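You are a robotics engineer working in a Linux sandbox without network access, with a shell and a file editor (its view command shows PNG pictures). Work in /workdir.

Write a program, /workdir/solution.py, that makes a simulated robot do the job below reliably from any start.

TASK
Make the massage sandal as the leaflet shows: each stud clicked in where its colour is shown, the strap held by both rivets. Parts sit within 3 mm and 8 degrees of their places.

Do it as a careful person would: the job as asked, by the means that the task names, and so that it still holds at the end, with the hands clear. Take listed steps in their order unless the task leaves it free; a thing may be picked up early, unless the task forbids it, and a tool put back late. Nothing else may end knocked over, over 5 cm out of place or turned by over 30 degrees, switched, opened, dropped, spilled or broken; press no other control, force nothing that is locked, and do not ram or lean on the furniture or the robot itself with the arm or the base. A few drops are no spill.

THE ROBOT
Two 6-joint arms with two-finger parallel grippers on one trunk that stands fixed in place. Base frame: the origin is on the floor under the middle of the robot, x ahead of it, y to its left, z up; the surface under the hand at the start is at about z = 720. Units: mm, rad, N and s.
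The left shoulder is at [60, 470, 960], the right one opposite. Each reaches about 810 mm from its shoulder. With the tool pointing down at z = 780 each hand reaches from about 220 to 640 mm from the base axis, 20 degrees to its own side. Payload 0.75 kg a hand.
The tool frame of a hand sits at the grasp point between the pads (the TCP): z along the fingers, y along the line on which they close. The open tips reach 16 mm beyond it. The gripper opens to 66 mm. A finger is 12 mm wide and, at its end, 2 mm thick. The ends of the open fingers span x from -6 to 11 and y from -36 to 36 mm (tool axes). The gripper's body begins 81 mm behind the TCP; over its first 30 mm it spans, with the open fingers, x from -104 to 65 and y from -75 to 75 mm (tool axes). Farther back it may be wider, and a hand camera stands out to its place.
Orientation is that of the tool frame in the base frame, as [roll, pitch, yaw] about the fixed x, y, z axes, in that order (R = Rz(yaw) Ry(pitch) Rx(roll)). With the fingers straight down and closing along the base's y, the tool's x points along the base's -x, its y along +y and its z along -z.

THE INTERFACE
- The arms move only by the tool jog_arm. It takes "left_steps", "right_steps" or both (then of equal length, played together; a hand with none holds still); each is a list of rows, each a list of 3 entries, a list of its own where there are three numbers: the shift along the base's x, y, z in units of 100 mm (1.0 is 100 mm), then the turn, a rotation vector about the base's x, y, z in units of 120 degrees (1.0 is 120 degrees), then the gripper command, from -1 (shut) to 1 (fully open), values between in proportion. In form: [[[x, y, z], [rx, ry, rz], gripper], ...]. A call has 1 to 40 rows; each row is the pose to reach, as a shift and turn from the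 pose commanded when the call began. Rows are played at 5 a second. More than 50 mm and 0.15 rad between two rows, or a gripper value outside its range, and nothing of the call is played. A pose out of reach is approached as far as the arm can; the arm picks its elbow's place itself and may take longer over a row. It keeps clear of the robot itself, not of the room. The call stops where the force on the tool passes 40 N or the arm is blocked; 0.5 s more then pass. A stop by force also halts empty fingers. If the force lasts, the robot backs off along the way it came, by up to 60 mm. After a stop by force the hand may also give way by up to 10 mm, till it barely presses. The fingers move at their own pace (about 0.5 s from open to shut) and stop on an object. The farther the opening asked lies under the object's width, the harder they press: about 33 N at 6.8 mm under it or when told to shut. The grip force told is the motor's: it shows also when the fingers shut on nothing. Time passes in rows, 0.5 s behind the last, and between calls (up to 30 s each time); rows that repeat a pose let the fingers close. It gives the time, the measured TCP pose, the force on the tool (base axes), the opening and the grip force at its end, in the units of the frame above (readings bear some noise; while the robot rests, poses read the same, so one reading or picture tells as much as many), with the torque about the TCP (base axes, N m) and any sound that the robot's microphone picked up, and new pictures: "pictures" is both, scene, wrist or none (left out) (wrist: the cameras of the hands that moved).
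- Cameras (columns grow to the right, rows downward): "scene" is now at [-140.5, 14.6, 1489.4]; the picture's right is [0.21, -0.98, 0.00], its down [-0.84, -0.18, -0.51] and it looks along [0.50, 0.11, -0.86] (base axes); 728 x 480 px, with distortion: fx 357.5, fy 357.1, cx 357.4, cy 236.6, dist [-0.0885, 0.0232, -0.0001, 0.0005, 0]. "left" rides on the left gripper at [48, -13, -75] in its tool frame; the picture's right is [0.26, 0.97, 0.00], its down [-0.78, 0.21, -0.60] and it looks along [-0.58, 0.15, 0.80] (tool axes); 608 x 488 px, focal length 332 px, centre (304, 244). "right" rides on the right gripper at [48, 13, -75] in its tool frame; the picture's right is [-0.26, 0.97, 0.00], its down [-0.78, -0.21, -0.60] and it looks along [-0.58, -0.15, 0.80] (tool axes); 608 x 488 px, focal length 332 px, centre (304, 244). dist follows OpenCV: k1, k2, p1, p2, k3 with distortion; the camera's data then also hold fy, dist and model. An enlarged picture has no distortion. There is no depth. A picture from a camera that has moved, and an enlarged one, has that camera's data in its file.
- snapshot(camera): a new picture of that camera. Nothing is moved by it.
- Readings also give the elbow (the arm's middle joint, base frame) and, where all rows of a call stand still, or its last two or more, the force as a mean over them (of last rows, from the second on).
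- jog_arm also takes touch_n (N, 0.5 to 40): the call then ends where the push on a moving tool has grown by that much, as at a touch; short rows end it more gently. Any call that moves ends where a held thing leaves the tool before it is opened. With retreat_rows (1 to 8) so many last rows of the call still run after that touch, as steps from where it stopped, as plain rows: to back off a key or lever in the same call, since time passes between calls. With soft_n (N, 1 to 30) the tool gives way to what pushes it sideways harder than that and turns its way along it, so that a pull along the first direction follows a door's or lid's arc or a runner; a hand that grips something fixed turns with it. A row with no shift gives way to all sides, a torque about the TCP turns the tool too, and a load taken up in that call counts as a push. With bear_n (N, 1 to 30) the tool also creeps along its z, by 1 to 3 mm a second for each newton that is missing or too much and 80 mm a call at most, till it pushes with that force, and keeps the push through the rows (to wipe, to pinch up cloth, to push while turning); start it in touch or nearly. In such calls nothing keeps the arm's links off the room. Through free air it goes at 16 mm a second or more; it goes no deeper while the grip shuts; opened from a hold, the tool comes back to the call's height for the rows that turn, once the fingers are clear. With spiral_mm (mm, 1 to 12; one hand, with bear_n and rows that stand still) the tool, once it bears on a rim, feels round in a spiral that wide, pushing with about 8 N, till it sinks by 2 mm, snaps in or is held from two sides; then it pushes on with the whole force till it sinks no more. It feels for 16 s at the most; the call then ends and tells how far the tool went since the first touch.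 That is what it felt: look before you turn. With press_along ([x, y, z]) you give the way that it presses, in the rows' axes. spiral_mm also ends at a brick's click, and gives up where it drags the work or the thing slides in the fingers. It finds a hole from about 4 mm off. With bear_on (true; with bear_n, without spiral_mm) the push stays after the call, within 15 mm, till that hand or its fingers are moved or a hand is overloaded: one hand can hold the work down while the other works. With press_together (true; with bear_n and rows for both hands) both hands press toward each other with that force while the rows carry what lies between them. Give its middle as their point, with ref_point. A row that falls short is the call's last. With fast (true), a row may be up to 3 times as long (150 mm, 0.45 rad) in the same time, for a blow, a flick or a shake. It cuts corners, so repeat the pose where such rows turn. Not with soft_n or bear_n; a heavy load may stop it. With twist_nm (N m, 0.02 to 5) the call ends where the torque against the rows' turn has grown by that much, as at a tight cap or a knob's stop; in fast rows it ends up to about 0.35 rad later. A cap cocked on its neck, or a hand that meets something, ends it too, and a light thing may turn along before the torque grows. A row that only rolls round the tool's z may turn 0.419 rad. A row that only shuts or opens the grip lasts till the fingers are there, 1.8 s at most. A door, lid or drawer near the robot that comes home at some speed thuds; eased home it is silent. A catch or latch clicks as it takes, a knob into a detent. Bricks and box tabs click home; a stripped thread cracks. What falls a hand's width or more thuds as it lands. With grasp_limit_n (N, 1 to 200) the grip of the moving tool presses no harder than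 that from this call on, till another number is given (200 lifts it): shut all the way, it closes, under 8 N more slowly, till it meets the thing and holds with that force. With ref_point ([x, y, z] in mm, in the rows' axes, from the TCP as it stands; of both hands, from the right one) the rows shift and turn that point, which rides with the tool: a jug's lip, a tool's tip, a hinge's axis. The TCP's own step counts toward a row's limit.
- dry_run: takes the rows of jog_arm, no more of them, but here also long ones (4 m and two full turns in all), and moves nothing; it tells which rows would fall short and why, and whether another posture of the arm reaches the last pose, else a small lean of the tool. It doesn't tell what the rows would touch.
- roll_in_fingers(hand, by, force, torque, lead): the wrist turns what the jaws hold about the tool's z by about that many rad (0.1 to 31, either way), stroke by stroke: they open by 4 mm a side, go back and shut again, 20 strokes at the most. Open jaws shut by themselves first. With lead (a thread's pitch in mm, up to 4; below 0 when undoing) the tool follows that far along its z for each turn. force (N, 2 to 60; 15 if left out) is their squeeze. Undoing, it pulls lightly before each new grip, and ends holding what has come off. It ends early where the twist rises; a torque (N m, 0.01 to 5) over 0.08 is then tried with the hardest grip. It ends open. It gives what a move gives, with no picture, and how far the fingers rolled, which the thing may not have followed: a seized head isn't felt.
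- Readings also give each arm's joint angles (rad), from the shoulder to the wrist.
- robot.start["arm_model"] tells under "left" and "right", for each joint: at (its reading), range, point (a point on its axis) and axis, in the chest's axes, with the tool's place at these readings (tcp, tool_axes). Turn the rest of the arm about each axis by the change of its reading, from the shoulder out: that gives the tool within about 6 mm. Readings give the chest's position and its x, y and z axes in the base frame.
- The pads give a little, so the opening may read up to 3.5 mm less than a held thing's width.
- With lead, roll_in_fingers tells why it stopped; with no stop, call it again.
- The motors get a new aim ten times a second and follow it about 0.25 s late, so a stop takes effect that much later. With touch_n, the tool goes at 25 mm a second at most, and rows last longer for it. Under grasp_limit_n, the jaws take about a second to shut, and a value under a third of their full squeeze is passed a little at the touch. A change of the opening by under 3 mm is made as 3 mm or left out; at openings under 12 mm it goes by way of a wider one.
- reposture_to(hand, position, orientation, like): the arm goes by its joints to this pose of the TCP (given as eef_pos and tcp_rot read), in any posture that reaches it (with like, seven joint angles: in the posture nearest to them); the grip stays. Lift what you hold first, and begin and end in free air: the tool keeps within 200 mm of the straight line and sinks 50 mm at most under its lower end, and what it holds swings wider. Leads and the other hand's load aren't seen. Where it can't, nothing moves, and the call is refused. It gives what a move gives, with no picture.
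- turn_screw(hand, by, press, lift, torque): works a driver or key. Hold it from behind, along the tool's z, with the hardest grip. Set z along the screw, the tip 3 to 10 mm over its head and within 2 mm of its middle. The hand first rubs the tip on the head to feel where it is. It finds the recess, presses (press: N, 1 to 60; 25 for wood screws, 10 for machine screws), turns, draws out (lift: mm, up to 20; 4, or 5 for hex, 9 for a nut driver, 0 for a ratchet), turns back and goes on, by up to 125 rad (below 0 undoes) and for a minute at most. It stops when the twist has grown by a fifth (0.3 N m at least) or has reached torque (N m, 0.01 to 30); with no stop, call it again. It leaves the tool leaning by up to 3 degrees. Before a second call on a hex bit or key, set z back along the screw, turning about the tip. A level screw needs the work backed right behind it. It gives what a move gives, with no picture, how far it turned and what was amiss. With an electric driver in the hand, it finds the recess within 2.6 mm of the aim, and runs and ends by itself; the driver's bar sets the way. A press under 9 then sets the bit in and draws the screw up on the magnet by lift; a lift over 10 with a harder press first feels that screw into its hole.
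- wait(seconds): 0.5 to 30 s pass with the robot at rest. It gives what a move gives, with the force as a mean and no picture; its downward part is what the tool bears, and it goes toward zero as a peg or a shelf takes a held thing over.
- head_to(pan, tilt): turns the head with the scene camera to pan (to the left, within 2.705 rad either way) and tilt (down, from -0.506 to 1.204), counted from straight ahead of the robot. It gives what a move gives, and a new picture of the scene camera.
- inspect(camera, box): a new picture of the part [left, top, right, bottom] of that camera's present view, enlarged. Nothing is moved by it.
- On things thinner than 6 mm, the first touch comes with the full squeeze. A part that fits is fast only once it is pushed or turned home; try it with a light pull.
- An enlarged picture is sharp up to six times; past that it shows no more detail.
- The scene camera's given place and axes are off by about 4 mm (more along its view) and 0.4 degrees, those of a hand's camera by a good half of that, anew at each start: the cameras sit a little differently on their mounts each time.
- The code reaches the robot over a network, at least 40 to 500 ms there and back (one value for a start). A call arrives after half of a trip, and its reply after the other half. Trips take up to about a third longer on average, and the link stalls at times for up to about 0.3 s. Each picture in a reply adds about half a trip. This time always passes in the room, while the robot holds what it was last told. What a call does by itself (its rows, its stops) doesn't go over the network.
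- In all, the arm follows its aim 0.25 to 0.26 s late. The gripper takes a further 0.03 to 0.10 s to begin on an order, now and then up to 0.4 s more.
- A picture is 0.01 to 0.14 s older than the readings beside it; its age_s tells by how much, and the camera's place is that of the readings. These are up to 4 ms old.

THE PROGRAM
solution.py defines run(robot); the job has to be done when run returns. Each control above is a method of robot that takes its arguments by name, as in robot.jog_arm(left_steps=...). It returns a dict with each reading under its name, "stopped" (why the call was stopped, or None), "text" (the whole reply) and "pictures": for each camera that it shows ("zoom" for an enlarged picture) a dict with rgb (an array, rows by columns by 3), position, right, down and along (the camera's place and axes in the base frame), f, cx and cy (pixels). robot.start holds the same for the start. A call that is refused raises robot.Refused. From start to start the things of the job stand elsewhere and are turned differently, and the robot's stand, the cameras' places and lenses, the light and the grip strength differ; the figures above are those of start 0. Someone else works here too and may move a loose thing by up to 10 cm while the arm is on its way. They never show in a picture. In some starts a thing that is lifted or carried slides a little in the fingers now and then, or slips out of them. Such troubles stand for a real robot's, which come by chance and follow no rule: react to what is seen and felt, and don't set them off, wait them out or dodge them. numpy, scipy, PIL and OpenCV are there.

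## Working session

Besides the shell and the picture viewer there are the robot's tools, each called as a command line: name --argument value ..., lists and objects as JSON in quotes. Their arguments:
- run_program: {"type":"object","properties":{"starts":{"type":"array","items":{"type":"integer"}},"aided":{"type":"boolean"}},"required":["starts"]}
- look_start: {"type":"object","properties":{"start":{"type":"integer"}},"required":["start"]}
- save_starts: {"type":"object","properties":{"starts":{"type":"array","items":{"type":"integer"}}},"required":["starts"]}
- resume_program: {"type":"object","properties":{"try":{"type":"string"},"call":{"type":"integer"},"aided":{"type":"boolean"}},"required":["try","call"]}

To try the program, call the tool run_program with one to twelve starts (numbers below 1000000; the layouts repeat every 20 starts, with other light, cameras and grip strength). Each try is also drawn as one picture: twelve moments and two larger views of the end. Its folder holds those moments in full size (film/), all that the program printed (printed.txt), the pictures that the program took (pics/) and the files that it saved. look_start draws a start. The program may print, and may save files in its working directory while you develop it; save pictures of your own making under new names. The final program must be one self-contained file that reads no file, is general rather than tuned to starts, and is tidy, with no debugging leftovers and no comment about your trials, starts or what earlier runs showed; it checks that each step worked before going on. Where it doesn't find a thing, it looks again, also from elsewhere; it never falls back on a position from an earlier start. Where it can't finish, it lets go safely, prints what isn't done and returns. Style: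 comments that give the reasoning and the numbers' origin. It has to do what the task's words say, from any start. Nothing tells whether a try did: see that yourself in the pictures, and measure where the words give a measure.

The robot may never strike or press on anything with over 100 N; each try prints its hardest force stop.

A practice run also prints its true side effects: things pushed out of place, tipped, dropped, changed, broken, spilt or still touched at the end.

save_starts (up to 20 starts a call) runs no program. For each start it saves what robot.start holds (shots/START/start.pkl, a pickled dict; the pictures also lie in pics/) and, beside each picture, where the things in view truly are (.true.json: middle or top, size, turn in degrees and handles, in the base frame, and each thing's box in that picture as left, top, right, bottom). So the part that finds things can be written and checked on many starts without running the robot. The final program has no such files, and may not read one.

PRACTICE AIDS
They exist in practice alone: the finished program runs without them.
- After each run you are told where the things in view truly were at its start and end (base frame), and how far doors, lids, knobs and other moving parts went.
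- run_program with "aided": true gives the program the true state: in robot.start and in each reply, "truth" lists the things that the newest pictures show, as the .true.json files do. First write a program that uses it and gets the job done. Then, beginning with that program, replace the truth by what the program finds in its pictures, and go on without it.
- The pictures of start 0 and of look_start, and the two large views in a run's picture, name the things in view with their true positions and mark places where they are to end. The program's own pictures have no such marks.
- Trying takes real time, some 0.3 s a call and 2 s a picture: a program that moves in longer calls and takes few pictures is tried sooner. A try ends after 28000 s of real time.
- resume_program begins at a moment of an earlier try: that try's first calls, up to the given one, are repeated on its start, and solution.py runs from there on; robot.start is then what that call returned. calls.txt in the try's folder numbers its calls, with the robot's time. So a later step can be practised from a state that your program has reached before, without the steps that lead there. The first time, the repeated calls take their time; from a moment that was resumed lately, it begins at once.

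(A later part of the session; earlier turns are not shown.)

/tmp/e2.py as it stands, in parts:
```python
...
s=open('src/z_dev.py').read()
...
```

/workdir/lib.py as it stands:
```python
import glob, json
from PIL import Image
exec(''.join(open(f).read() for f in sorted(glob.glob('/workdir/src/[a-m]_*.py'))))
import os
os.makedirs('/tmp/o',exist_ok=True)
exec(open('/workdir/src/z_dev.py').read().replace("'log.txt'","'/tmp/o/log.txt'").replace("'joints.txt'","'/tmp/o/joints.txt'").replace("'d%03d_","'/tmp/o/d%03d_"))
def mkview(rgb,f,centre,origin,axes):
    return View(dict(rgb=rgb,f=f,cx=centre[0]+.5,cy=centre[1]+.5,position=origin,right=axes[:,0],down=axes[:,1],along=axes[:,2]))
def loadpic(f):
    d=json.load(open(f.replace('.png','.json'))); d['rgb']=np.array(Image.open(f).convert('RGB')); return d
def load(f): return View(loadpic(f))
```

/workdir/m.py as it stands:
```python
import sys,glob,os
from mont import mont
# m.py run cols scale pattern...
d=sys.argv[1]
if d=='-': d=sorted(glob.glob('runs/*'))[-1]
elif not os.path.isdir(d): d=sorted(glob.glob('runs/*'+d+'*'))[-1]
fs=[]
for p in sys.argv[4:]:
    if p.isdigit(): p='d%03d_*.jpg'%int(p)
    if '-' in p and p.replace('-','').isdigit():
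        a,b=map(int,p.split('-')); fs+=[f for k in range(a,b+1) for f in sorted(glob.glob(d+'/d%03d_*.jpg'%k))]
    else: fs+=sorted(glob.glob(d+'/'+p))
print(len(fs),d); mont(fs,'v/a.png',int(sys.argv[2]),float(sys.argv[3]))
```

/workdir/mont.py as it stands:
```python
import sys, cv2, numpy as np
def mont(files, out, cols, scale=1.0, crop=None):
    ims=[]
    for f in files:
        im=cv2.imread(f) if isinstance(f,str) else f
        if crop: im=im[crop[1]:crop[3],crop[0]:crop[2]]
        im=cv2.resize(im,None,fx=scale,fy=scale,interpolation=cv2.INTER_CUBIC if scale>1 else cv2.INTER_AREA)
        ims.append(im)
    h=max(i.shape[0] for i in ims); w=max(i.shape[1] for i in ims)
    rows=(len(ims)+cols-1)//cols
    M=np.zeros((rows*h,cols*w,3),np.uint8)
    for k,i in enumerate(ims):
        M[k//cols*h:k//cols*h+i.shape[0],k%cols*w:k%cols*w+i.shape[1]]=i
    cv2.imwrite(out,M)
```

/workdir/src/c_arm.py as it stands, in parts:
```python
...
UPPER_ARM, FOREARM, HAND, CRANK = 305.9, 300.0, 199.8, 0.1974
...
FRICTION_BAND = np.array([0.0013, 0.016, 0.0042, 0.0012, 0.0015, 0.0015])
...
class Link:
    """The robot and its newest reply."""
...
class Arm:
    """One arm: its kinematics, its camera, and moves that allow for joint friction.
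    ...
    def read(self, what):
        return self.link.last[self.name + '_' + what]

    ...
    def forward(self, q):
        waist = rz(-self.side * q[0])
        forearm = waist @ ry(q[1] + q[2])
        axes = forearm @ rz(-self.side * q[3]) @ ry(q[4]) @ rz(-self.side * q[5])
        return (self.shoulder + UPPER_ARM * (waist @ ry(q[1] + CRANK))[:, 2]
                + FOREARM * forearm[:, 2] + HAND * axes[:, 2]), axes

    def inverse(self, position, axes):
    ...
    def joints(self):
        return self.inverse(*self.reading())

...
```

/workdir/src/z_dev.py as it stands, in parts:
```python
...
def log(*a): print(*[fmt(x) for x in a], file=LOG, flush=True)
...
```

```bash
cd /workdir && awk '/^USE red/{f=1} /step at call 102/{f=0} f' runs/027_start26/log.txt | grep -v "^board\|^parts\|tile\|strap" | cut -c1-150 | head -60; awk '/step at call 102/{f=1} /step at call 134/{f=0} f' runs/027_start26/log.txt | grep "pulled\|towed\|cannot\|tow?\|^sole" | cut -c1-170
```

```text
USE red 27.77 3.41 0 5.76
    arrived left [-0.45, -2.83, -0.03] [-1.11, 2.33, 0.11]
    spots 12 [np.int64(2), np.int64(4), np.int64(1), np.int64(14), np.int64(11), np.int64(3), np.int64(15), np.int64(5), np.int64(6), np.int64(8)]
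    d21 sole
    sole [-4.4, 2.0, -5.7] [3.8, -1.5, -2.8] 155 155.0
      miss [1.2, -0.6, -5.8] [-2.3, 4.1, 1.8]
      miss [0.97, -0.02, 0.81] [-4.7, 5.0, 1.5]
    d22 held
    held [7.1, 0.2, 19.3] 28.04 -0.01 [76.0, 10.0] [68.0, 10.0] 1
    d23 sole
    sole [0.69, -0.3, 0.94] [-0.12, 0.24, -0.13] 103 103.0
    d24 close
    tip [-1.4, 0.2, 10.3] [0.01, 0.0, -1.0]
      miss [1.84, 1.68, 0.08] [-5.2, 5.3, 2.6]
      miss [-0.09, 0.84, -0.22] [-3.2, 2.9, 0.8]
      miss [-1.48, 1.54, -0.74] [3.4, -5.8, -1.8]
    d25 held
    held [6.9, 0.3, 18.9] 28.03 -0.01 [75.0, 10.0] [67.0, 10.0] 1
    d26 sole
    sole [-0.36, 0.01, -0.12] [-0.08, -0.04, 0.03] 39 39.0
    d27 close
    tip [0.18, 0.87, 0.72] [0.0, -0.0, -1.0]
  [stroke -0.7 [1.9 1.4]] 94.2 [514.8, 38.0, 783.6] F [-1.0, 0.9, 1.8] w 18.5  
  [stroke -0.2 [2.5 0.3]] 95.4 [515.2, 37.0, 783.0] F [-5.4, 6.0, 6.6] w 18.5  
  [bear -0.1] 97.2 [515.2, 37.0, 782.9] F [-3.0, 2.7, 5.9] w 18.5  
    d28 before
    STOPPED stopped in row 5 (left hand): it sank and bears again, or is held from two sides; the commanded pose is now the measured one
  [felt 6.2 [-4.4  2. ]] 106.9 [508.0, 39.0, 776.6] F [-1.8, 1.7, 1.6] w 18.5 stopped in row 5 (left hand): it sank and bears again, or is held from t
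    d29 felt
  [seated 6.4] 110.0 [508.5, 39.0, 776.4] F [-1.8, 2.7, 5.2] w 18.5  
  [press 7] 112.4 [508.5, 38.6, 776.1] F [-2.2, 1.8, 14.3] w 18.1  
  [press 14] 114.7 [508.8, 39.0, 772.5] F [0.4, 1.0, 21.9] w 18.1  
  [press 18] 116.5 [509.0, 39.1, 772.6] F [-3.3, 4.4, 26.0] w 18.1  
  [let off] 118.9 [508.6, 38.6, 772.4] F [1.9, -1.8, 5.9] w 18.1  
SET red 0 False 10.4 ([505.0, 30.0, 757.0], -161.0, 2)
--- step at call 75 t 121.6 cpu 5.19
sole 16 16 [584.3, -48.3, 754.7] [0.1, -0.5, -48.3] ([578.0, -53.0, 742.0], -48.0, 0)
    arrived left [-6.3, 3.4, -22.9] [1.15, 1.12, -0.0]
    spots 10 [np.int64(2), np.int64(1), np.int64(4), np.int64(14), np.int64(3), np.int64(11), np.int64(15), np.int64(5)]
    d34 sole
    sole [-5.0, 5.0, -6.5] [3.6, -1.5, -2.7] 177 174.0
      miss [1.3, -0.2, -6.5] [-5.9, 5.3, 1.1]
      miss [0.95, 0.47, 0.09] [-6.1, 6.8, 1.5]
    d35 sole
    sole [0.72, 0.25, 0.89] [0.57, -0.79, -0.45] 268 268.0
      miss [-0.55, 0.94, -0.55] [-6.0, 6.3, 1.0]
      miss [0.33, 1.3, 1.95] [6.4, -6.8, 0.3]
      miss [1.05, 0.87, 1.55] [7.0, -8.1, -1.1]
    d36 sole
    sole [0.14, 0.69, -0.15] [-0.52, -0.06, 0.17] 164 164.0
      miss [-0.36, -0.65, -0.0] [4.7, -4.7, -1.7]
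  [dome 2.6] 152.2 [517.2, 33.0, 788.2] F [2.7, -3.8, 0.7] w 0.0  
  [press 7] 154.6 [516.7, 33.5, 786.8] F [1.4, -1.4, 8.4] w 0.0  
    HEARD ['heard: snap']
  [press 14] 156.9 [517.6, 33.1, 785.1] F [-0.9, 1.0, 21.9] w 0.0  heard: snap
  [let off] 158.9 [517.4, 32.7, 785.2] F [-0.7, -0.8, 5.4] w 0.0  
PRESSED 0 True False ([505.0, 29.0, 756.0], -160.0, 1)
sole 16 16 [584.2, -48.3, 754.7] [0.1, -0.5, -48.3] ([578.0, -53.0, 742.0], -48.0, 0)
sole cost [93.7]
tow? () [(84.9, 'left', 0), (89.0, 'right', 0)]
  [pulled [ -69. -50.j -120.-198.j   15.  -7.j]] 194.8 [451.7, -7.2, 773.0] F [6.4, 7.1, -0.3] w 18.5  
sole 3 3 [558.5, -44.5, 754.8] [-0.0, -0.4, -19.7] ([551.0, -49.0, 742.0], -20.0, 0)
    towed [-24.6, -19.7] 0
  [pulled [ -13. -13.j -123.-194.j   17. -13.j]] 196.4 [439.5, -20.1, 772.9] F [6.8, 5.7, 0.2] w 18.5  
sole 5 5 [549.7, -44.8, 755.0] [0.1, -0.5, -12.6] ([543.0, -49.0, 742.0], -13.0, 0)
    towed [-14.1, -12.6] 0
  [pulled [-130.-195.j   18.  -7.j   10.  -2.j]] 199.4 [398.1, -78.4, 773.7] F [4.5, 6.1, -0.4] w 18.5  
sole 7 7 [510.9, -65.0, 754.8] [0.1, -0.4, 7.2] ([503.0, -70.0, 742.0], 7.0, 0)
    towed [8.5, 7.2] 0
    cannot [0.88, 0.58, 1.85, -0.26, 0.21, 0.34] [0.86, 0.45, 2.14, -0.85, 0.06, 0.91]
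FAILED the right arm cannot go that way
```

```bash
cd /workdir && awk '/step at call 622/{f=1} f' runs/027_start26/log.txt | grep -v "^board\|^parts\|tile\|miss" | cut -c1-170 | sed -n '8,46p'; awk '/step at call 490/{f=1} /step at call 502/{f=0} f' runs/027_start1/log.txt | grep -v "^board\|^parts\|tile\|miss" | cut -c1-170 | tail -8; grep -h "    d[0-9]* strap" runs/027*/log.txt | awk '{print int($3/5)*5}' | sort -n | uniq -c | tr '\n' ';'
```

```text
PICK STRAP right 0.09 [-0.2, 0.1, -0.98]
    arrived right [-6.9, -1.2, -16.3] [-0.77, 2.43, -0.61]
    d232 strap 18
    strap 17.97 [-10.6, 4.3, 18.8] [-2.6, -0.2, -3.9]
    d233 strap 15
    strap 15.2 [-0.44, 0.01, -0.47] [-0.35, -0.34, -0.1]
    d234 strap 17
    strap 16.57 [0.89, -0.86, -0.82] [3.4, -1.0, -0.5]
  [shut] 805.2 [441.1, -143.4, 795.3] F [2.1, 1.2, 2.5] w 50.0  
    d235 strap 19
    strap 18.96 [-0.01, 0.12, 0.62] [0.34, -0.06, -0.25]
    load [-0.99, -0.69, 0.53] [4.0, -0.3, -0.8]
    arrived right [2.2, 1.2, 3.9] [0.29, 0.07, -0.12]
    spots 8 [np.int64(0), np.int64(8), np.int64(9), np.int64(1), np.int64(7)]
    d236 sole
    sole [-0.6, -5.2, -0.1] [0.3, -0.7, -4.3] 174 152.0
    d237 strap 19
    strap 19.28 [-0.08, -0.03, -0.07] [-0.17, -0.09, 0.03]
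    d238 sole
    sole [0.53, -0.14, 0.13] [0.12, 0.19, 0.02] 169 159.0
    tips [[-1.7, -1.0, 13.7], [-1.6, -1.1, 13.6], [-2.0, -1.2, 14.3], [-1.9, -1.4, 14.2]]
    d239 strap 19
    strap 19.32 [-0.05, 0.06, 0.35] [0.03, -0.02, 0.05]
    d240 sole
    sole [0.09, 0.14, 0.15] [-0.22, -0.02, -0.04] 153 147.0
    tips [[-1.8, -0.7, 3.3], [-1.7, -0.8, 3.4], [-2.1, -0.9, 2.9], [-2.0, -1.1, 3.0]]
    d241 strap 18
    strap 18.43 [0.17, 0.15, -0.21] [-0.08, 0.03, -0.0]
    d242 sole
    sole [0.26, 0.11, -0.29] [-0.03, -0.02, -0.0] 154 145.0
    tips [[-0.51, -0.63, 2.3], [-0.54, -0.6, 2.54], [-0.43, -0.56, 2.18], [-0.46, -0.53, 2.43]]
  [stroke [0.2 0.7 0.3 0.7]] 825.7 [427.2, -140.3, 819.7] F [0.8, 0.0, 7.9] w 50.0  
  [bear [0.3 0.6 0.4 0.6]] 827.9 [425.8, -141.3, 819.7] F [-0.5, -0.4, 4.1] w 50.0  
    d243 strap 21
    strap 21.12 [-0.43, -0.35, 1.02] [0.78, 0.97, -0.23]
    d244 sole
    sole [0.01, -0.08, 0.26] [0.05, 0.04, -0.0] 159 150.0
    tips [[-2.75, -1.39, 1.8], [-2.74, -1.4, 1.43], [-2.78, -1.41, 0.87], [-2.77, -1.43, 0.5]]
    d245 strap 21
    d193 strap 0.77
strap [399.5, -28.9, 787.1] [0.2, 1.0, -115.0] ([401.0, -30.0, 780.0], -115.0, 0)
sole cost [1.71]
PICK STRAP right 0.08 [-0.2, 0.1, -0.98]
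    arrived right [-0.7, 1.0, -16.9] [-2.26, 0.54, -0.13]
    d197 strap 9
    strap 8.98 [3.2, -3.5, -7.2] [0.2, -2.8, -1.31]
FAILED the strap is not where it was
     67 0;      5 5;     11 10;     58 15;    137 20;    125 25;     51 30;      1 35;
```

```bash
cd /workdir && python3 - <<'E'
import glob,re,numpy as np,ast
# lateral place before the stroke, and outcome
for f in sorted(glob.glob('runs/02[67]*/log.txt')):
    L=open(f).read().split('\n'); o=[]
    for i,l in enumerate(L):
        if l.startswith('  [stroke [') and L[i-1].startswith('    tips'):
            a=np.array(ast.literal_eval(L[i-1][9:])).mean(0); j=next(k for k in range(i,len(L)) if L[k].startswith('    tips')); b=np.array(ast.literal_eval(L[j][9:])).mean(0)
            o.append('(%.1f,%.1f,%.0f)>(%.1f,%.1f,%.1f)'%(*a,*b))
    print(f[5:16],' '.join(o))
E
grep -h "    d[0-9]* strap" runs/026_start25/log.txt | tr '\n' ' '; python3 m.py 027_start1 2 0.9 197 199
```

```text
026_start1/ (-0.1,0.6,4)>(-0.3,1.5,1.4) (-0.1,0.8,3)>(0.1,0.9,1.4) (-0.7,-0.3,3)>(-0.7,-0.2,-4.3)
026_start22 (0.5,-0.4,3)>(-0.7,-0.2,-4.6)
026_start23 (-0.7,-0.5,4)>(-0.4,-0.1,-4.5)
026_start25 
026_start26 (0.4,-0.2,5)>(0.1,1.1,-6.3)
027_start1/ (0.1,-0.0,3)>(-0.1,-0.4,-4.7) (0.2,-0.4,4)>(1.9,1.4,1.3) (0.6,0.9,6)>(0.3,-0.3,0.8) (-0.3,-0.1,5)>(2.2,2.3,1.6) (0.0,-0.1,3)>(-0.1,-0.4,-5.4) (0.1,0.1,4)>(0.8,0.1,-5.7) (-0.5,1.0,4)>(-0.2,0.1,-1.4) (-0.5,-0.3,2)>(-0.8,-0.4,-2.9) (-0.1,-0.3,4)>(0.8,2.1,2.0) (-0.0,-0.0,4)>(-1.0,0.1,-3.7) (-0.4,0.2,2)>(0.3,0.6,-0.4) (-0.1,-0.8,4)>(1.0,-0.0,-5.3) (0.4,-0.1,3)>(0.4,0.4,-5.2)
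027_start22 (0.8,0.1,4)>(-1.1,-0.2,-3.4) (0.1,0.7,3)>(-0.8,-0.5,-3.4)
027_start25 (0.1,0.9,5)>(1.3,-0.5,-5.8) (0.5,0.2,6)>(1.3,0.2,-4.7) (0.2,-0.6,4)>(1.1,0.0,-5.3) (0.2,-0.9,4)>(1.0,0.7,-5.6) (-0.6,0.4,4)>(0.9,1.1,-6.2) (-0.1,0.6,5)>(1.0,0.8,-6.2) (0.2,0.4,5)>(0.3,-0.2,-6.2) (0.2,0.2,4)>(0.2,-0.1,-5.6) (-0.3,-0.3,2)>(0.1,0.8,-5.7) (-0.8,-0.5,2)>(1.1,1.1,-6.2) (-0.2,0.1,4)>(1.0,0.8,-6.2) (0.1,0.4,3)>(0.1,-0.3,-6.0) (0.2,0.1,4)>(1.3,0.3,-6.0)
027_start26 (-0.4,0.1,4)>(0.9,1.5,-5.9) (0.2,0.5,4)>(0.1,0.2,-0.8) (-0.2,-0.1,4)>(-0.1,1.0,-5.9) (0.4,0.6,4)>(0.2,-0.1,-5.9) (-0.6,-0.5,4)>(1.3,1.1,-6.1) (-0.3,-0.2,3)>(0.9,1.7,-5.8) (-0.4,0.0,4)>(-2.3,-1.4,0.8) (-0.5,0.0,4)>(0.9,1.3,-6.0) (-0.3,-0.2,5)>(1.5,1.5,-0.4) (-1.0,-0.1,4)>(1.0,1.6,-6.0) (-0.5,-0.6,2)>(-2.8,-1.4,1.1) (-0.1,0.1,5)>(-0.3,-1.4,1.1) (0.2,0.5,6)>(4.6,2.7,0.8) (0.1,0.6,7)>(1.2,0.9,0.9)
027_start27 (0.1,-0.4,3)>(-0.1,0.1,-4.8) (1.0,-0.1,4)>(1.6,-0.0,0.2) (-0.3,-0.2,4)>(-0.5,-0.3,-5.6) (0.9,-0.2,4)>(0.7,-0.6,-5.6) (0.5,0.1,5)>(2.7,2.0,1.5) (0.2,0.1,4)>(0.2,0.0,-5.4) (0.5,-0.8,3)>(0.7,-0.8,-5.6) (-0.3,0.1,4)>(1.0,0.4,0.4) (0.1,-0.5,3)>(-0.4,0.3,-5.5) (-0.2,-0.3,4)>(3.5,2.3,1.4) (0.3,0.2,4)>(2.8,2.1,1.3) (-0.6,-0.3,3)>(0.9,0.1,-5.6) (-0.2,0.2,4)>(0.2,0.2,-5.6) (0.0,-0.3,4)>(0.7,-0.8,-5.4) (-0.5,-0.5,3)>(4.9,2.0,1.5) (-0.1,0.4,4)>(3.8,1.8,1.4) (0.1,1.0,4)>(1.3,0.8,1.0) (0.1,0.4,5)>(0.2,0.2,-5.7) (0.7,0.3,4)>(0.5,-0.7,-5.5) (-0.2,0.2,4)>(1.2,0.2,0.2) (-0.5,-0.4,5)>(-0.3,-0.7,-3.6)
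    d1 strap 0.55     d28 strap 0.55     d35 strap 0.58     d39 strap -6     d40 strap 0.63     d44 strap 18     d45 strap 24     d46 strap 29     d47 strap 25     d49 strap 0.12     d50 strap 0.22     d51 strap 0.42     d56 strap 0.51 2 runs/027_start1
```

View /workdir/v/a.png

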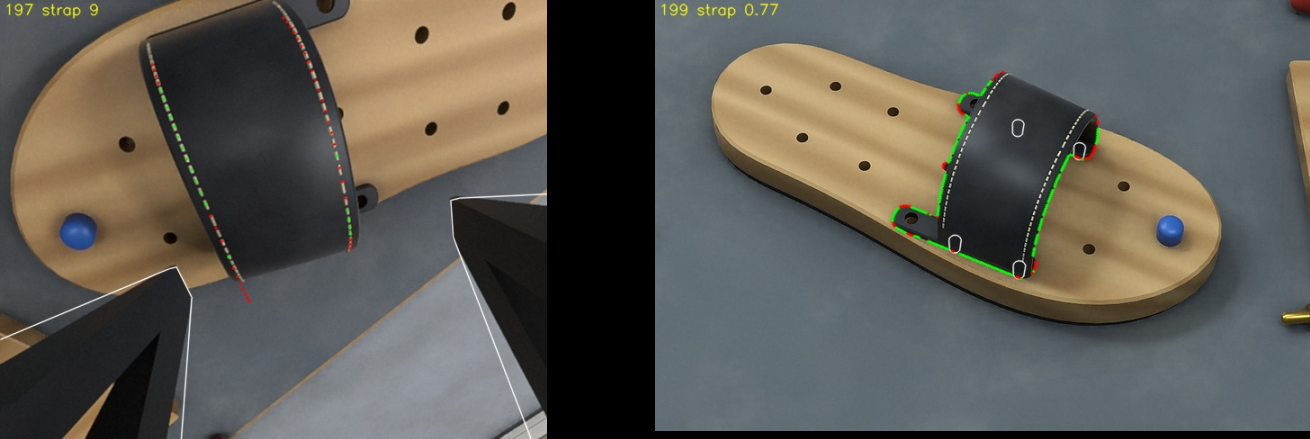

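```bash
cd /workdir && cat > t_fr.py <<'E'
import json,glob,numpy as np,sys
np.set_printoptions(precision=2,suppress=True,linewidth=200)
R=[]
for f in sorted(glob.glob('runs/02[67]*/joints.txt')):
    for l in open(f):
        r=json.loads(l); R.append(dict(run=f[5:16],arm=r[0],call=r[1],pace=r[2],n=r[3],q=np.array(r[4]),want=np.array(r[5])*1e3,cmd=np.array(r[6])*1e3,went=np.array(r[7])*1e3,lead=np.array(r[8])*1e3,F=np.array(r[9])))
if __name__=='__main__':
  S=[r for r in R if r['n']==1 and np.abs(r['want']).max()<70 and r['F'][2]<4.5]
  print(len(R),len(S))
  B=np.array([1.3,16,4.2,1.2,1.5,1.5])
  for j in range(6):
    w=np.array([r['want'][j] for r in S]); g=np.array([r['went'][j] for r in S]); L=np.array([r['lead'][j] for r in S])
    e=(g-w)*np.sign(w); rev=L*np.sign(w)<-.5*B[j]; same=L*np.sign(w)>.5*B[j]
    for nm,m in (('same',same),('rev',rev),('mid',~same&~rev)):
        print(j,nm,' '.join('%s-%s: %d %+.1f±%.1f |'%(a,b,k.sum(),e[k].mean(),e[k].std()) for a,b in ((0,1.5),(1.5,4),(4,10),(10,70)) for k in [m&(abs(w)>=a)&(abs(w)<b)] if k.sum()>3))
E
python3 t_fr.py
```

```text
1789 987
0 same 0-1.5: 236 +0.2±1.1 | 1.5-4: 151 -0.2±1.7 | 4-10: 61 -0.2±2.3 | 10-70: 24 -1.9±4.4 |
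0 rev 0-1.5: 137 -0.9±0.8 | 1.5-4: 78 -1.7±1.4 | 4-10: 58 -1.7±2.5 | 10-70: 31 -2.6±3.7 |
0 mid 0-1.5: 156 -0.4±0.7 | 1.5-4: 43 -1.1±1.5 | 4-10: 8 -1.3±1.4 | 10-70: 4 -2.8±1.3 |
1 same 0-1.5: 79 -0.4±1.2 | 1.5-4: 125 -1.2±2.1 | 4-10: 111 -1.3±3.0 | 10-70: 211 -1.3±4.2 |
1 rev 0-1.5: 72 -1.3±1.6 | 1.5-4: 85 -2.7±1.3 | 4-10: 76 -5.5±2.5 | 10-70: 228 -12.5±5.5 |
1 mid 
2 same 0-1.5: 25 +2.6±5.8 | 1.5-4: 67 +1.1±4.2 | 4-10: 179 -0.2±5.5 | 10-70: 275 +0.7±7.2 |
2 rev 0-1.5: 37 -4.3±3.8 | 1.5-4: 72 -1.9±4.2 | 4-10: 131 -2.7±5.4 | 10-70: 190 -3.5±7.2 |
2 mid 4-10: 4 -3.0±5.2 | 10-70: 6 -4.9±4.9 |
3 same 0-1.5: 188 +0.3±2.1 | 1.5-4: 86 +0.6±2.6 | 4-10: 73 +0.2±3.5 | 10-70: 58 -1.2±4.7 |
3 rev 0-1.5: 203 -0.8±1.8 | 1.5-4: 72 -0.7±3.5 | 4-10: 78 -1.4±4.0 | 10-70: 113 -1.9±4.1 |
3 mid 0-1.5: 82 +0.0±1.8 | 1.5-4: 14 -0.1±2.2 | 4-10: 12 -1.5±3.9 | 10-70: 8 -2.8±2.3 |
4 same 0-1.5: 28 +0.0±3.9 | 1.5-4: 59 +0.6±3.9 | 4-10: 167 -1.0±3.9 | 10-70: 294 +0.2±5.7 |
4 rev 0-1.5: 21 -2.2±4.7 | 1.5-4: 59 -1.6±4.6 | 4-10: 114 -1.5±5.7 | 10-70: 236 -0.6±6.8 |
4 mid 
5 same 0-1.5: 133 +0.4±2.6 | 1.5-4: 145 +0.8±3.4 | 4-10: 107 +1.0±4.0 | 10-70: 59 +0.7±6.0 |
5 rev 0-1.5: 116 -1.3±2.2 | 1.5-4: 122 -1.4±3.7 | 4-10: 98 -1.4±4.6 | 10-70: 113 -2.1±5.2 |
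5 mid 0-1.5: 48 +0.2±2.9 | 1.5-4: 23 -0.5±2.7 | 4-10: 12 -2.5±2.5 | 10-70: 11 -0.2±4.8 |
```

```bash
cd /workdir && cat > t_fr2.py <<'E'
from t_fr import *
S=[r for r in R if r['n']==1 and np.abs(r['want']).max()<70 and r['F'][2]<4.5]
W=np.array([r['want'] for r in S]);G=np.array([r['went'] for r in S]);C=np.array([r['cmd'] for r in S]);L=np.array([r['lead'] for r in S])
E=G-W
print(np.corrcoef(E.T))
K=C-W  # kicks
for j in range(6):
    X=np.c_[W,K/np.array([1.3,16,4.2,1.2,1.5,1.5])/2,np.sign(W[:,j]),np.ones(len(W))]
    c=np.linalg.lstsq(X,E[:,j],rcond=None)[0]; print(j,c,'%.1f -> %.1f'%(E[:,j].std(),(E[:,j]-X@c).std()))
for r in [r for r in R if r['run']=='027_start27'[:11] and 150<r['call']<215 and r['n']==1][:26]: print(r['call'],r['pace'],r['want'].round(),r['cmd'].round(),r['went'].round(),r['F'])
E
python3 t_fr2.py
```

```text
[[ 1.    0.04  0.   -0.34 -0.01  0.43]
 [ 0.04  1.   -0.59  0.11  0.41 -0.1 ]
 [ 0.   -0.59  1.   -0.03 -0.77  0.06]
 [-0.34  0.11 -0.03  1.    0.01 -0.66]
 [-0.01  0.41 -0.77  0.01  1.   -0.02]
 [ 0.43 -0.1   0.06 -0.66 -0.02  1.  ]]
0 [-0.1  -0.   -0.02 -0.01 -0.02  0.   -0.92 -0.04  0.08  0.27  0.24 -0.16 -0.14 -0.05] 1.9 -> 1.6
1 [ 0.02 -0.14 -0.04 -0.05 -0.02 -0.05 -0.09 -6.69 -1.15  0.86  0.23  0.73  0.04  0.17] 7.2 -> 4.1
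2 [ 0.03  0.04  0.02  0.02  0.05 -0.02 -0.44  5.23 -1.28 -0.52  0.94  0.32  0.25  1.23] 6.5 -> 5.4
3 [-0.07 -0.01  0.   -0.11 -0.   -0.07  1.19 -0.13  0.03 -0.46  0.18  0.28  0.1   0.02] 3.2 -> 2.9
4 [-0.04  0.04  0.05 -0.05  0.02  0.    0.08 -4.   -0.8   0.1  -1.64 -0.51  0.27 -0.72] 5.6 -> 5.1
5 [-0.06  0.02  0.    0.08  0.02  0.08 -0.71  0.19 -0.08  0.67 -0.27 -1.3   0.24 -0.02] 4.1 -> 3.8
159 35 [  0. -39.  13.  -9. -28.   0.] [  0. -71.  21. -12. -28.   0.] [  2. -31.   6.  -9. -27.  -7.] [ 6.7  4.4 -2. ]
163 15 [ -4.  51.  -4.  21. -39. -19.] [ -6.  51. -12.  24. -39. -19.] [ -5.  51.  -2.  24. -38. -26.] [-3.1 -1.7  1.3]
166 20 [  0. -47. -16.  -9.  62.  15.] [  0. -79. -16. -12.  65.  18.] [ -2. -34. -14.  -5.  62.  12.] [-0.5  0.1 -3.4]
170 35 [  -2.   98. -147.  -46.   92.  -42.] [  -2.  130. -155.  -49.   95.  -45.] [  -6.   89. -135.  -42.   89.  -38.] [-5.1 -3.7  0.5]
171 10 [ 13.  55.  -1.   3. -55.  -8.] [ 16.  55.  -1.   5. -58.  -8.] [ 14.  54. -10.   1. -52.  -7.] [-2.  -0.7  1.6]
172 10 [  0.  -4.  18.   2. -14.  -3.] [  0. -36.  27.   2. -14.  -3.] [  1.  -1.  18.   7. -14. -12.] [ 3.7  2.8 -1.6]
175 10 [-4. 21. -9.  3. -3.  2.] [ -6.  53. -17.   3.  -3.   5.] [ 0. 23. -8. -1.  0. 10.] [-4.5 -2.6  0.2]
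176 10 [ -3.   3. -10.  -1.   7.  -1.] [ -3.   3. -10.  -1.  10.  -1.] [-1.  2. -5. -0.  3. -1.] [-4.1 -3.1  0.6]
177 10 [-2.  1. -4. -0.  4. -1.] [-2.  1. -4. -0.  4. -1.] [-4. -1. -1.  1.  4. -2.] [-4.1 -2.6  0.3]
178 10 [ 1.  3. -4. -0.  2.  2.] [ 1.  3. -4. -0.  2.  2.] [ 1.  4. -8. -2.  2.  3.] [-5.5 -3.2  0.3]
181 3 [  1.  15.   9.   3. -24.  -4.] [  1.  15.  17.   4. -26.  -6.] [ -1.   6.   6.   5. -14.  -6.] [-1.7 -2.1 11.5]
185 10 [ -7. -19. -20.  11.  53.  -6.] [ -9. -51. -28.  11.  56.  -6.] [ -8.  -2. -18.   7.  48.  -6.] [ 0.7 -0.4 -4. ]
186 10 [  3.  -8. -18.  -3.  25.   9.] [  6.  -8. -18.  -6.  25.  12.] [  0.  -8. -18.  -1.  26.   8.] [-0.5 -2.  -3.9]
189 10 [  6.   9.  24.  -5. -46.  -3.] [  6.  41.  32.  -5. -49.  -6.] [  5.  -1.  31.  -3. -51.  -6.] [0.2 0.7 0. ]
190 10 [ 0.  5.  4.  1. -8. -2.] [ 0.  5.  4.  1. -8. -2.] [ 0.  0.  0.  0. -0. -0.] [ 0.7 -0.6  1.2]
191 10 [ 0.  5.  4.  1. -8. -2.] [ 0.  5.  4.  1. -8. -2.] [  0.   4.   2.   0. -11.  -2.] [0.9 1.6 1.2]
192 10 [ 1. -3.  8.  1. -5. -1.] [  1. -35.   8.   1.  -5.  -1.] [ 3. -0.  1. -3. -1.  2.] [ 3.   1.9 -0.9]
195 10 [-2.  5. -9. -0. 17.  3.] [ -2.  37. -18.  -0.  20.   6.] [-1.  1. -1.  0.  8. -0.] [-2.1 -1.5  0.6]
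198 3 [  0.  18.   3.   3. -20.  -5.] [  0.  18.  12.   4. -23.  -8.] [ -0.  15.   9.   5. -21.  -4.] [ 1.  -0.4  1.8]
```

```bash
cd /workdir && cat > t_fr3.py <<'E'
from t_fr import *
S=[r for r in R if r['n']==1 and np.abs(r['want']).max()<90 and r['F'][2]<4.5]
def reach(q): return 305.9*np.sin(q[1]+.1974)+300*np.sin(q[1]+q[2])
rev=[r for r in S if abs(r['cmd'][1]-r['want'][1])>25 and abs(r['want'][1])>18]
for key in sorted({(r['run'],r['arm']) for r in rev}):
    o=[]
    for sg in (1,-1):
        k=[r for r in rev if (r['run'],r['arm'])==key and r['want'][1]*sg>0]
        if len(k)>2:
            e=np.array([(r['went']-r['want'])*sg for r in k]); o.append('%+d n%d reach %d: sh %.1f±%.1f el %.1f±%.1f wr %.1f'%(sg,len(k),np.mean([reach(r['q']) for r in k]),e[:,1].mean(),e[:,1].std(),e[:,2].mean(),e[:,2].std(),e[:,4].mean()))
    print(key,' | '.join(o))
x=np.array([[reach(r['q']),r['q'][2],(r['went'][1]-r['want'][1])*np.sign(r['want'][1]),(r['went'][2]-r['want'][2])*np.sign(r['want'][1])] for r in rev])
for a in range(250,600,50):
    m=(x[:,0]>a)&(x[:,0]<a+50)
    if m.sum()>2: print(a,m.sum(),x[m,1:].mean(0),x[m,2:].std(0))
E
python3 t_fr3.py
```

```text
('026_start1/', 'right') -1 n4 reach 498: sh -9.3±8.8 el 4.2±10.7 wr 1.4
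('026_start22', 'left') 
('026_start22', 'right') 
('026_start23', 'right') -1 n4 reach 438: sh -10.5±1.4 el -0.6±5.6 wr 0.0
('026_start25', 'left') 
('026_start25', 'right') +1 n3 reach 521: sh -11.0±4.8 el 7.2±7.4 wr -2.4 | -1 n6 reach 527: sh -9.9±3.8 el 6.5±5.1 wr -2.2
('026_start26', 'left') 
('026_start26', 'right') +1 n4 reach 546: sh -26.3±3.2 el 18.7±6.1 wr -15.3 | -1 n5 reach 537: sh -15.3±5.9 el 4.3±6.8 wr -3.8
('027_start1/', 'right') +1 n9 reach 491: sh -16.2±3.3 el 15.9±5.1 wr -9.2 | -1 n23 reach 504: sh -12.3±4.9 el 5.2±8.5 wr -0.1
('027_start22', 'left') -1 n9 reach 527: sh -13.5±2.8 el 7.2±7.0 wr -2.0
('027_start22', 'right') -1 n4 reach 489: sh -12.7±2.2 el 6.9±1.2 wr -3.4
('027_start25', 'left') 
('027_start25', 'right') -1 n23 reach 540: sh -10.3±5.4 el 3.4±9.0 wr -1.5
('027_start26', 'left') 
('027_start26', 'right') +1 n12 reach 535: sh -17.2±7.4 el 13.0±5.2 wr -7.7 | -1 n25 reach 535: sh -15.9±4.3 el 1.4±7.6 wr -1.2
('027_start27', 'left') 
('027_start27', 'right') +1 n7 reach 471: sh -9.6±5.6 el 8.0±8.8 wr -4.6 | -1 n39 reach 455: sh -10.3±3.6 el 1.3±5.9 wr 0.4
350 4 [ 1.94 -7.59  1.06] [1.27 4.47]
400 36 [  1.7  -10.73   3.24] [4.2  6.59]
450 24 [  1.53 -10.87   4.88] [5.11 8.04]
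500 103 [  1.21 -13.95   5.92] [5.3  8.82]
550 27 [  0.95 -16.25   8.7 ] [ 7.61 10.15]
```

```bash
cd /workdir && cat > t_fr4.py <<'E'
from t_fr import R
from lib import *
from scipy.optimize import least_squares
np.set_printoptions(precision=1,suppress=True,linewidth=200)
class Rb: pass
r=Rb(); r.start=pickle.load(open('shots/0/start.pkl','rb')); L=Link(r); A={n:Arm(L,n) for n in ('left','right')}
def levers(a,q):
    "d height / d q for three mass points: forearm middle, wrist, and hand (120 mm out)"
    def h(q):
        p,ax=a.forward(q); w=p-HAND*ax[:,2]
        return np.array([UPPER_ARM*np.cos(q[1]+CRANK),w[2],ax[2,2]*100,ax[2,0]*100])
    return np.array([(h(q+d*1e-4)-h(q))/1e-4 for d in np.eye(6)])/1000
S=[]
for i,r in enumerate(R):
    if r['F'][2]<5 and r['pace']>3 and np.abs(r['went']-r['want']).max()<110 and min(r['q'][4],r['q'][4]+r['went'][4]/1e3)>.35:
        a=A[r['arm']]; q=r['q']; q1=q+r['went']/1e3
        p0,a0=a.forward(q); p1,a1=a.forward(q+r['cmd']/1e3)
        s0=r['lead']/1e3/FRICTION_BAND; s1=s0+(r['cmd']-r['want'])/1e3/FRICTION_BAND
        S.append((a,q,q1,p1-p0,a1@a0.T,levers(a,q),levers(a,q1),s0,s1,r))
S=[s for k,s in enumerate(S) if s[-1]['n']>2 or k%2]
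def bias(x,lev,s):
    sag=np.array([0,lev[1]@x[0:4],lev[2,1:]@x[4:7],lev[3,2:]@x[7:9],lev[4,2:]@x[9:11],0])
    band=x[11:17].copy(); band[1]+=x[17]*-lev[1,1]
    return (sag+band*s)/1e3
def res(x):
    o=[]
    for a,q,q1,dp,dR,l0,l1,s0,s1,r in S:
        p,ax=a.forward(q+bias(x,l0,s0)); o.append((a.inverse(p+dp,dR@ax)-bias(x,l1,s1)-q1)*1e3)
    return np.array(o)
x0=np.r_[np.zeros(11),FRICTION_BAND*1e3,0]
f=least_squares(lambda x:res(x).ravel(),x0,loss='soft_l1',f_scale=5,max_nfev=8)
long=np.array([s[-1]['n']>2 for s in S]); print(len(S),long.sum(),f.x[:11],f.x[11:])
for x in (x0,f.x):
    e=res(x); print('long',np.sqrt((e[long]**2).mean(0)),'short',np.sqrt((e[~long]**2).mean(0)))
E
time python3 t_fr4.py
```

```text
1001 384 [57.  25.8 23.6  2.7 23.3 -5.3 -2.1 82.5 -3.  76.9 19.4] [ 2.3 17.5  6.8  1.8  2.2  2.8  5. ]
long [19.3 15.3 26.6 18.7 28.9 20.6] short [2.9 8.9 8.4 4.3 6.7 5.1]
long [4.  7.4 8.3 4.  6.1 6. ] short [2.4 4.9 6.3 3.6 5.6 4.6]
real	0m12.115s
user	0m12.399s
sys	0m0.121s
```

```bash
cd /workdir && cat > t_fr5.py <<'E'
from t_fr import R
from lib import *
np.set_printoptions(precision=2,suppress=True,linewidth=200)
class Rb: pass
r=Rb(); r.start=pickle.load(open('shots/0/start.pkl','rb')); L=Link(r); A={n:Arm(L,n) for n in ('left','right')}
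def sag(q):
    s,c=np.sin(q[1]+q[2]),np.cos(q[1]+q[2])
    return -np.array([0,.025*np.sin(q[1]+CRANK)+.008*s,.007*s,-.008*s*np.sin(q[3])*np.sin(q[4]),.008*(c*np.sin(q[4])+s*np.cos(q[3])*np.cos(q[4])),0])
B=np.array([2.3,20,6.8,1.8,2.2,2.8])/1e3; OLD=np.array([0.0013, 0.016, 0.0042, 0.0012, 0.0015, 0.0015])
E=[];P=[]
for i,r in enumerate(R):
    ok=r['F'][2]<5 and r['pace']>3 and np.abs(r['went']-r['want']).max()<110 and min(r['q'][4],r['q'][4]+r['went'][4]/1e3)>.35
    a=A[r['arm']]; q=r['q']; q1=q+r['went']/1e3
    p0,a0=a.forward(q); p1,a1=a.forward(q+r['cmd']/1e3)
    s0=r['lead']/1e3/OLD; s1=s0+(r['cmd']-r['want'])/1e3/OLD
    p,ax=a.forward(q+sag(q)+B*s0); e=(a.inverse(p+p1-p0,a1@a0.T@ax)-sag(q1)-B*s1-q1)*1e3
    r['e']=e if ok else None
lo=np.array([r['e'] for r in R if r['e'] is not None and r['n']>2]); print('long',lo.std(0),lo.mean(0))
pairs=[(a,b) for a,b in zip(R,R[1:]) if a['e'] is not None and b['e'] is not None and a['arm']==b['arm'] and b['n']==1 and np.abs(a['q']+a['went']/1e3-b['q']).max()<.002]
for j in range(6):
  for nm,sel in (('prev short',lambda a:a['n']==1),('prev long',lambda a:a['n']>1)):
    x=np.array([(a['e'][j],b['e'][j]) for a,b in pairs if sel(a) and abs(a['went'][j])>4 and abs(b['went'][j])>2]); k=np.polyfit(x[:,0],x[:,1],1)
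    print(j,nm,len(x),k,'%.1f -> %.1f'%(x[:,1].std(),(x[:,1]-k[0]*x[:,0]).std()))
E
python3 t_fr5.py
```

```text
long [3.96 7.55 8.46 4.47 6.31 6.25] [-0.3   0.13 -0.42  0.51  0.85 -0.57]
0 prev short 75 [-0.36 -0.44] 2.4 -> 2.2
0 prev long 157 [-0.28 -0.21] 2.9 -> 2.8
1 prev short 229 [-0.21  0.46] 3.8 -> 3.7
1 prev long 208 [-0.43  0.28] 5.5 -> 4.8
2 prev short 381 [-0.38  0.29] 6.0 -> 5.4
2 prev long 211 [-0.24  0.49] 6.7 -> 6.3
3 prev short 149 [-0.37 -0.11] 3.8 -> 3.5
3 prev long 202 [-0.27 -0.03] 4.0 -> 3.8
4 prev short 440 [-0.36 -0.12] 5.2 -> 4.8
4 prev long 222 [-0.3  -0.23] 5.3 -> 4.8
5 prev short 195 [-0.27  0.43] 4.7 -> 4.4
5 prev long 190 [-0.39  0.14] 5.2 -> 4.6
```

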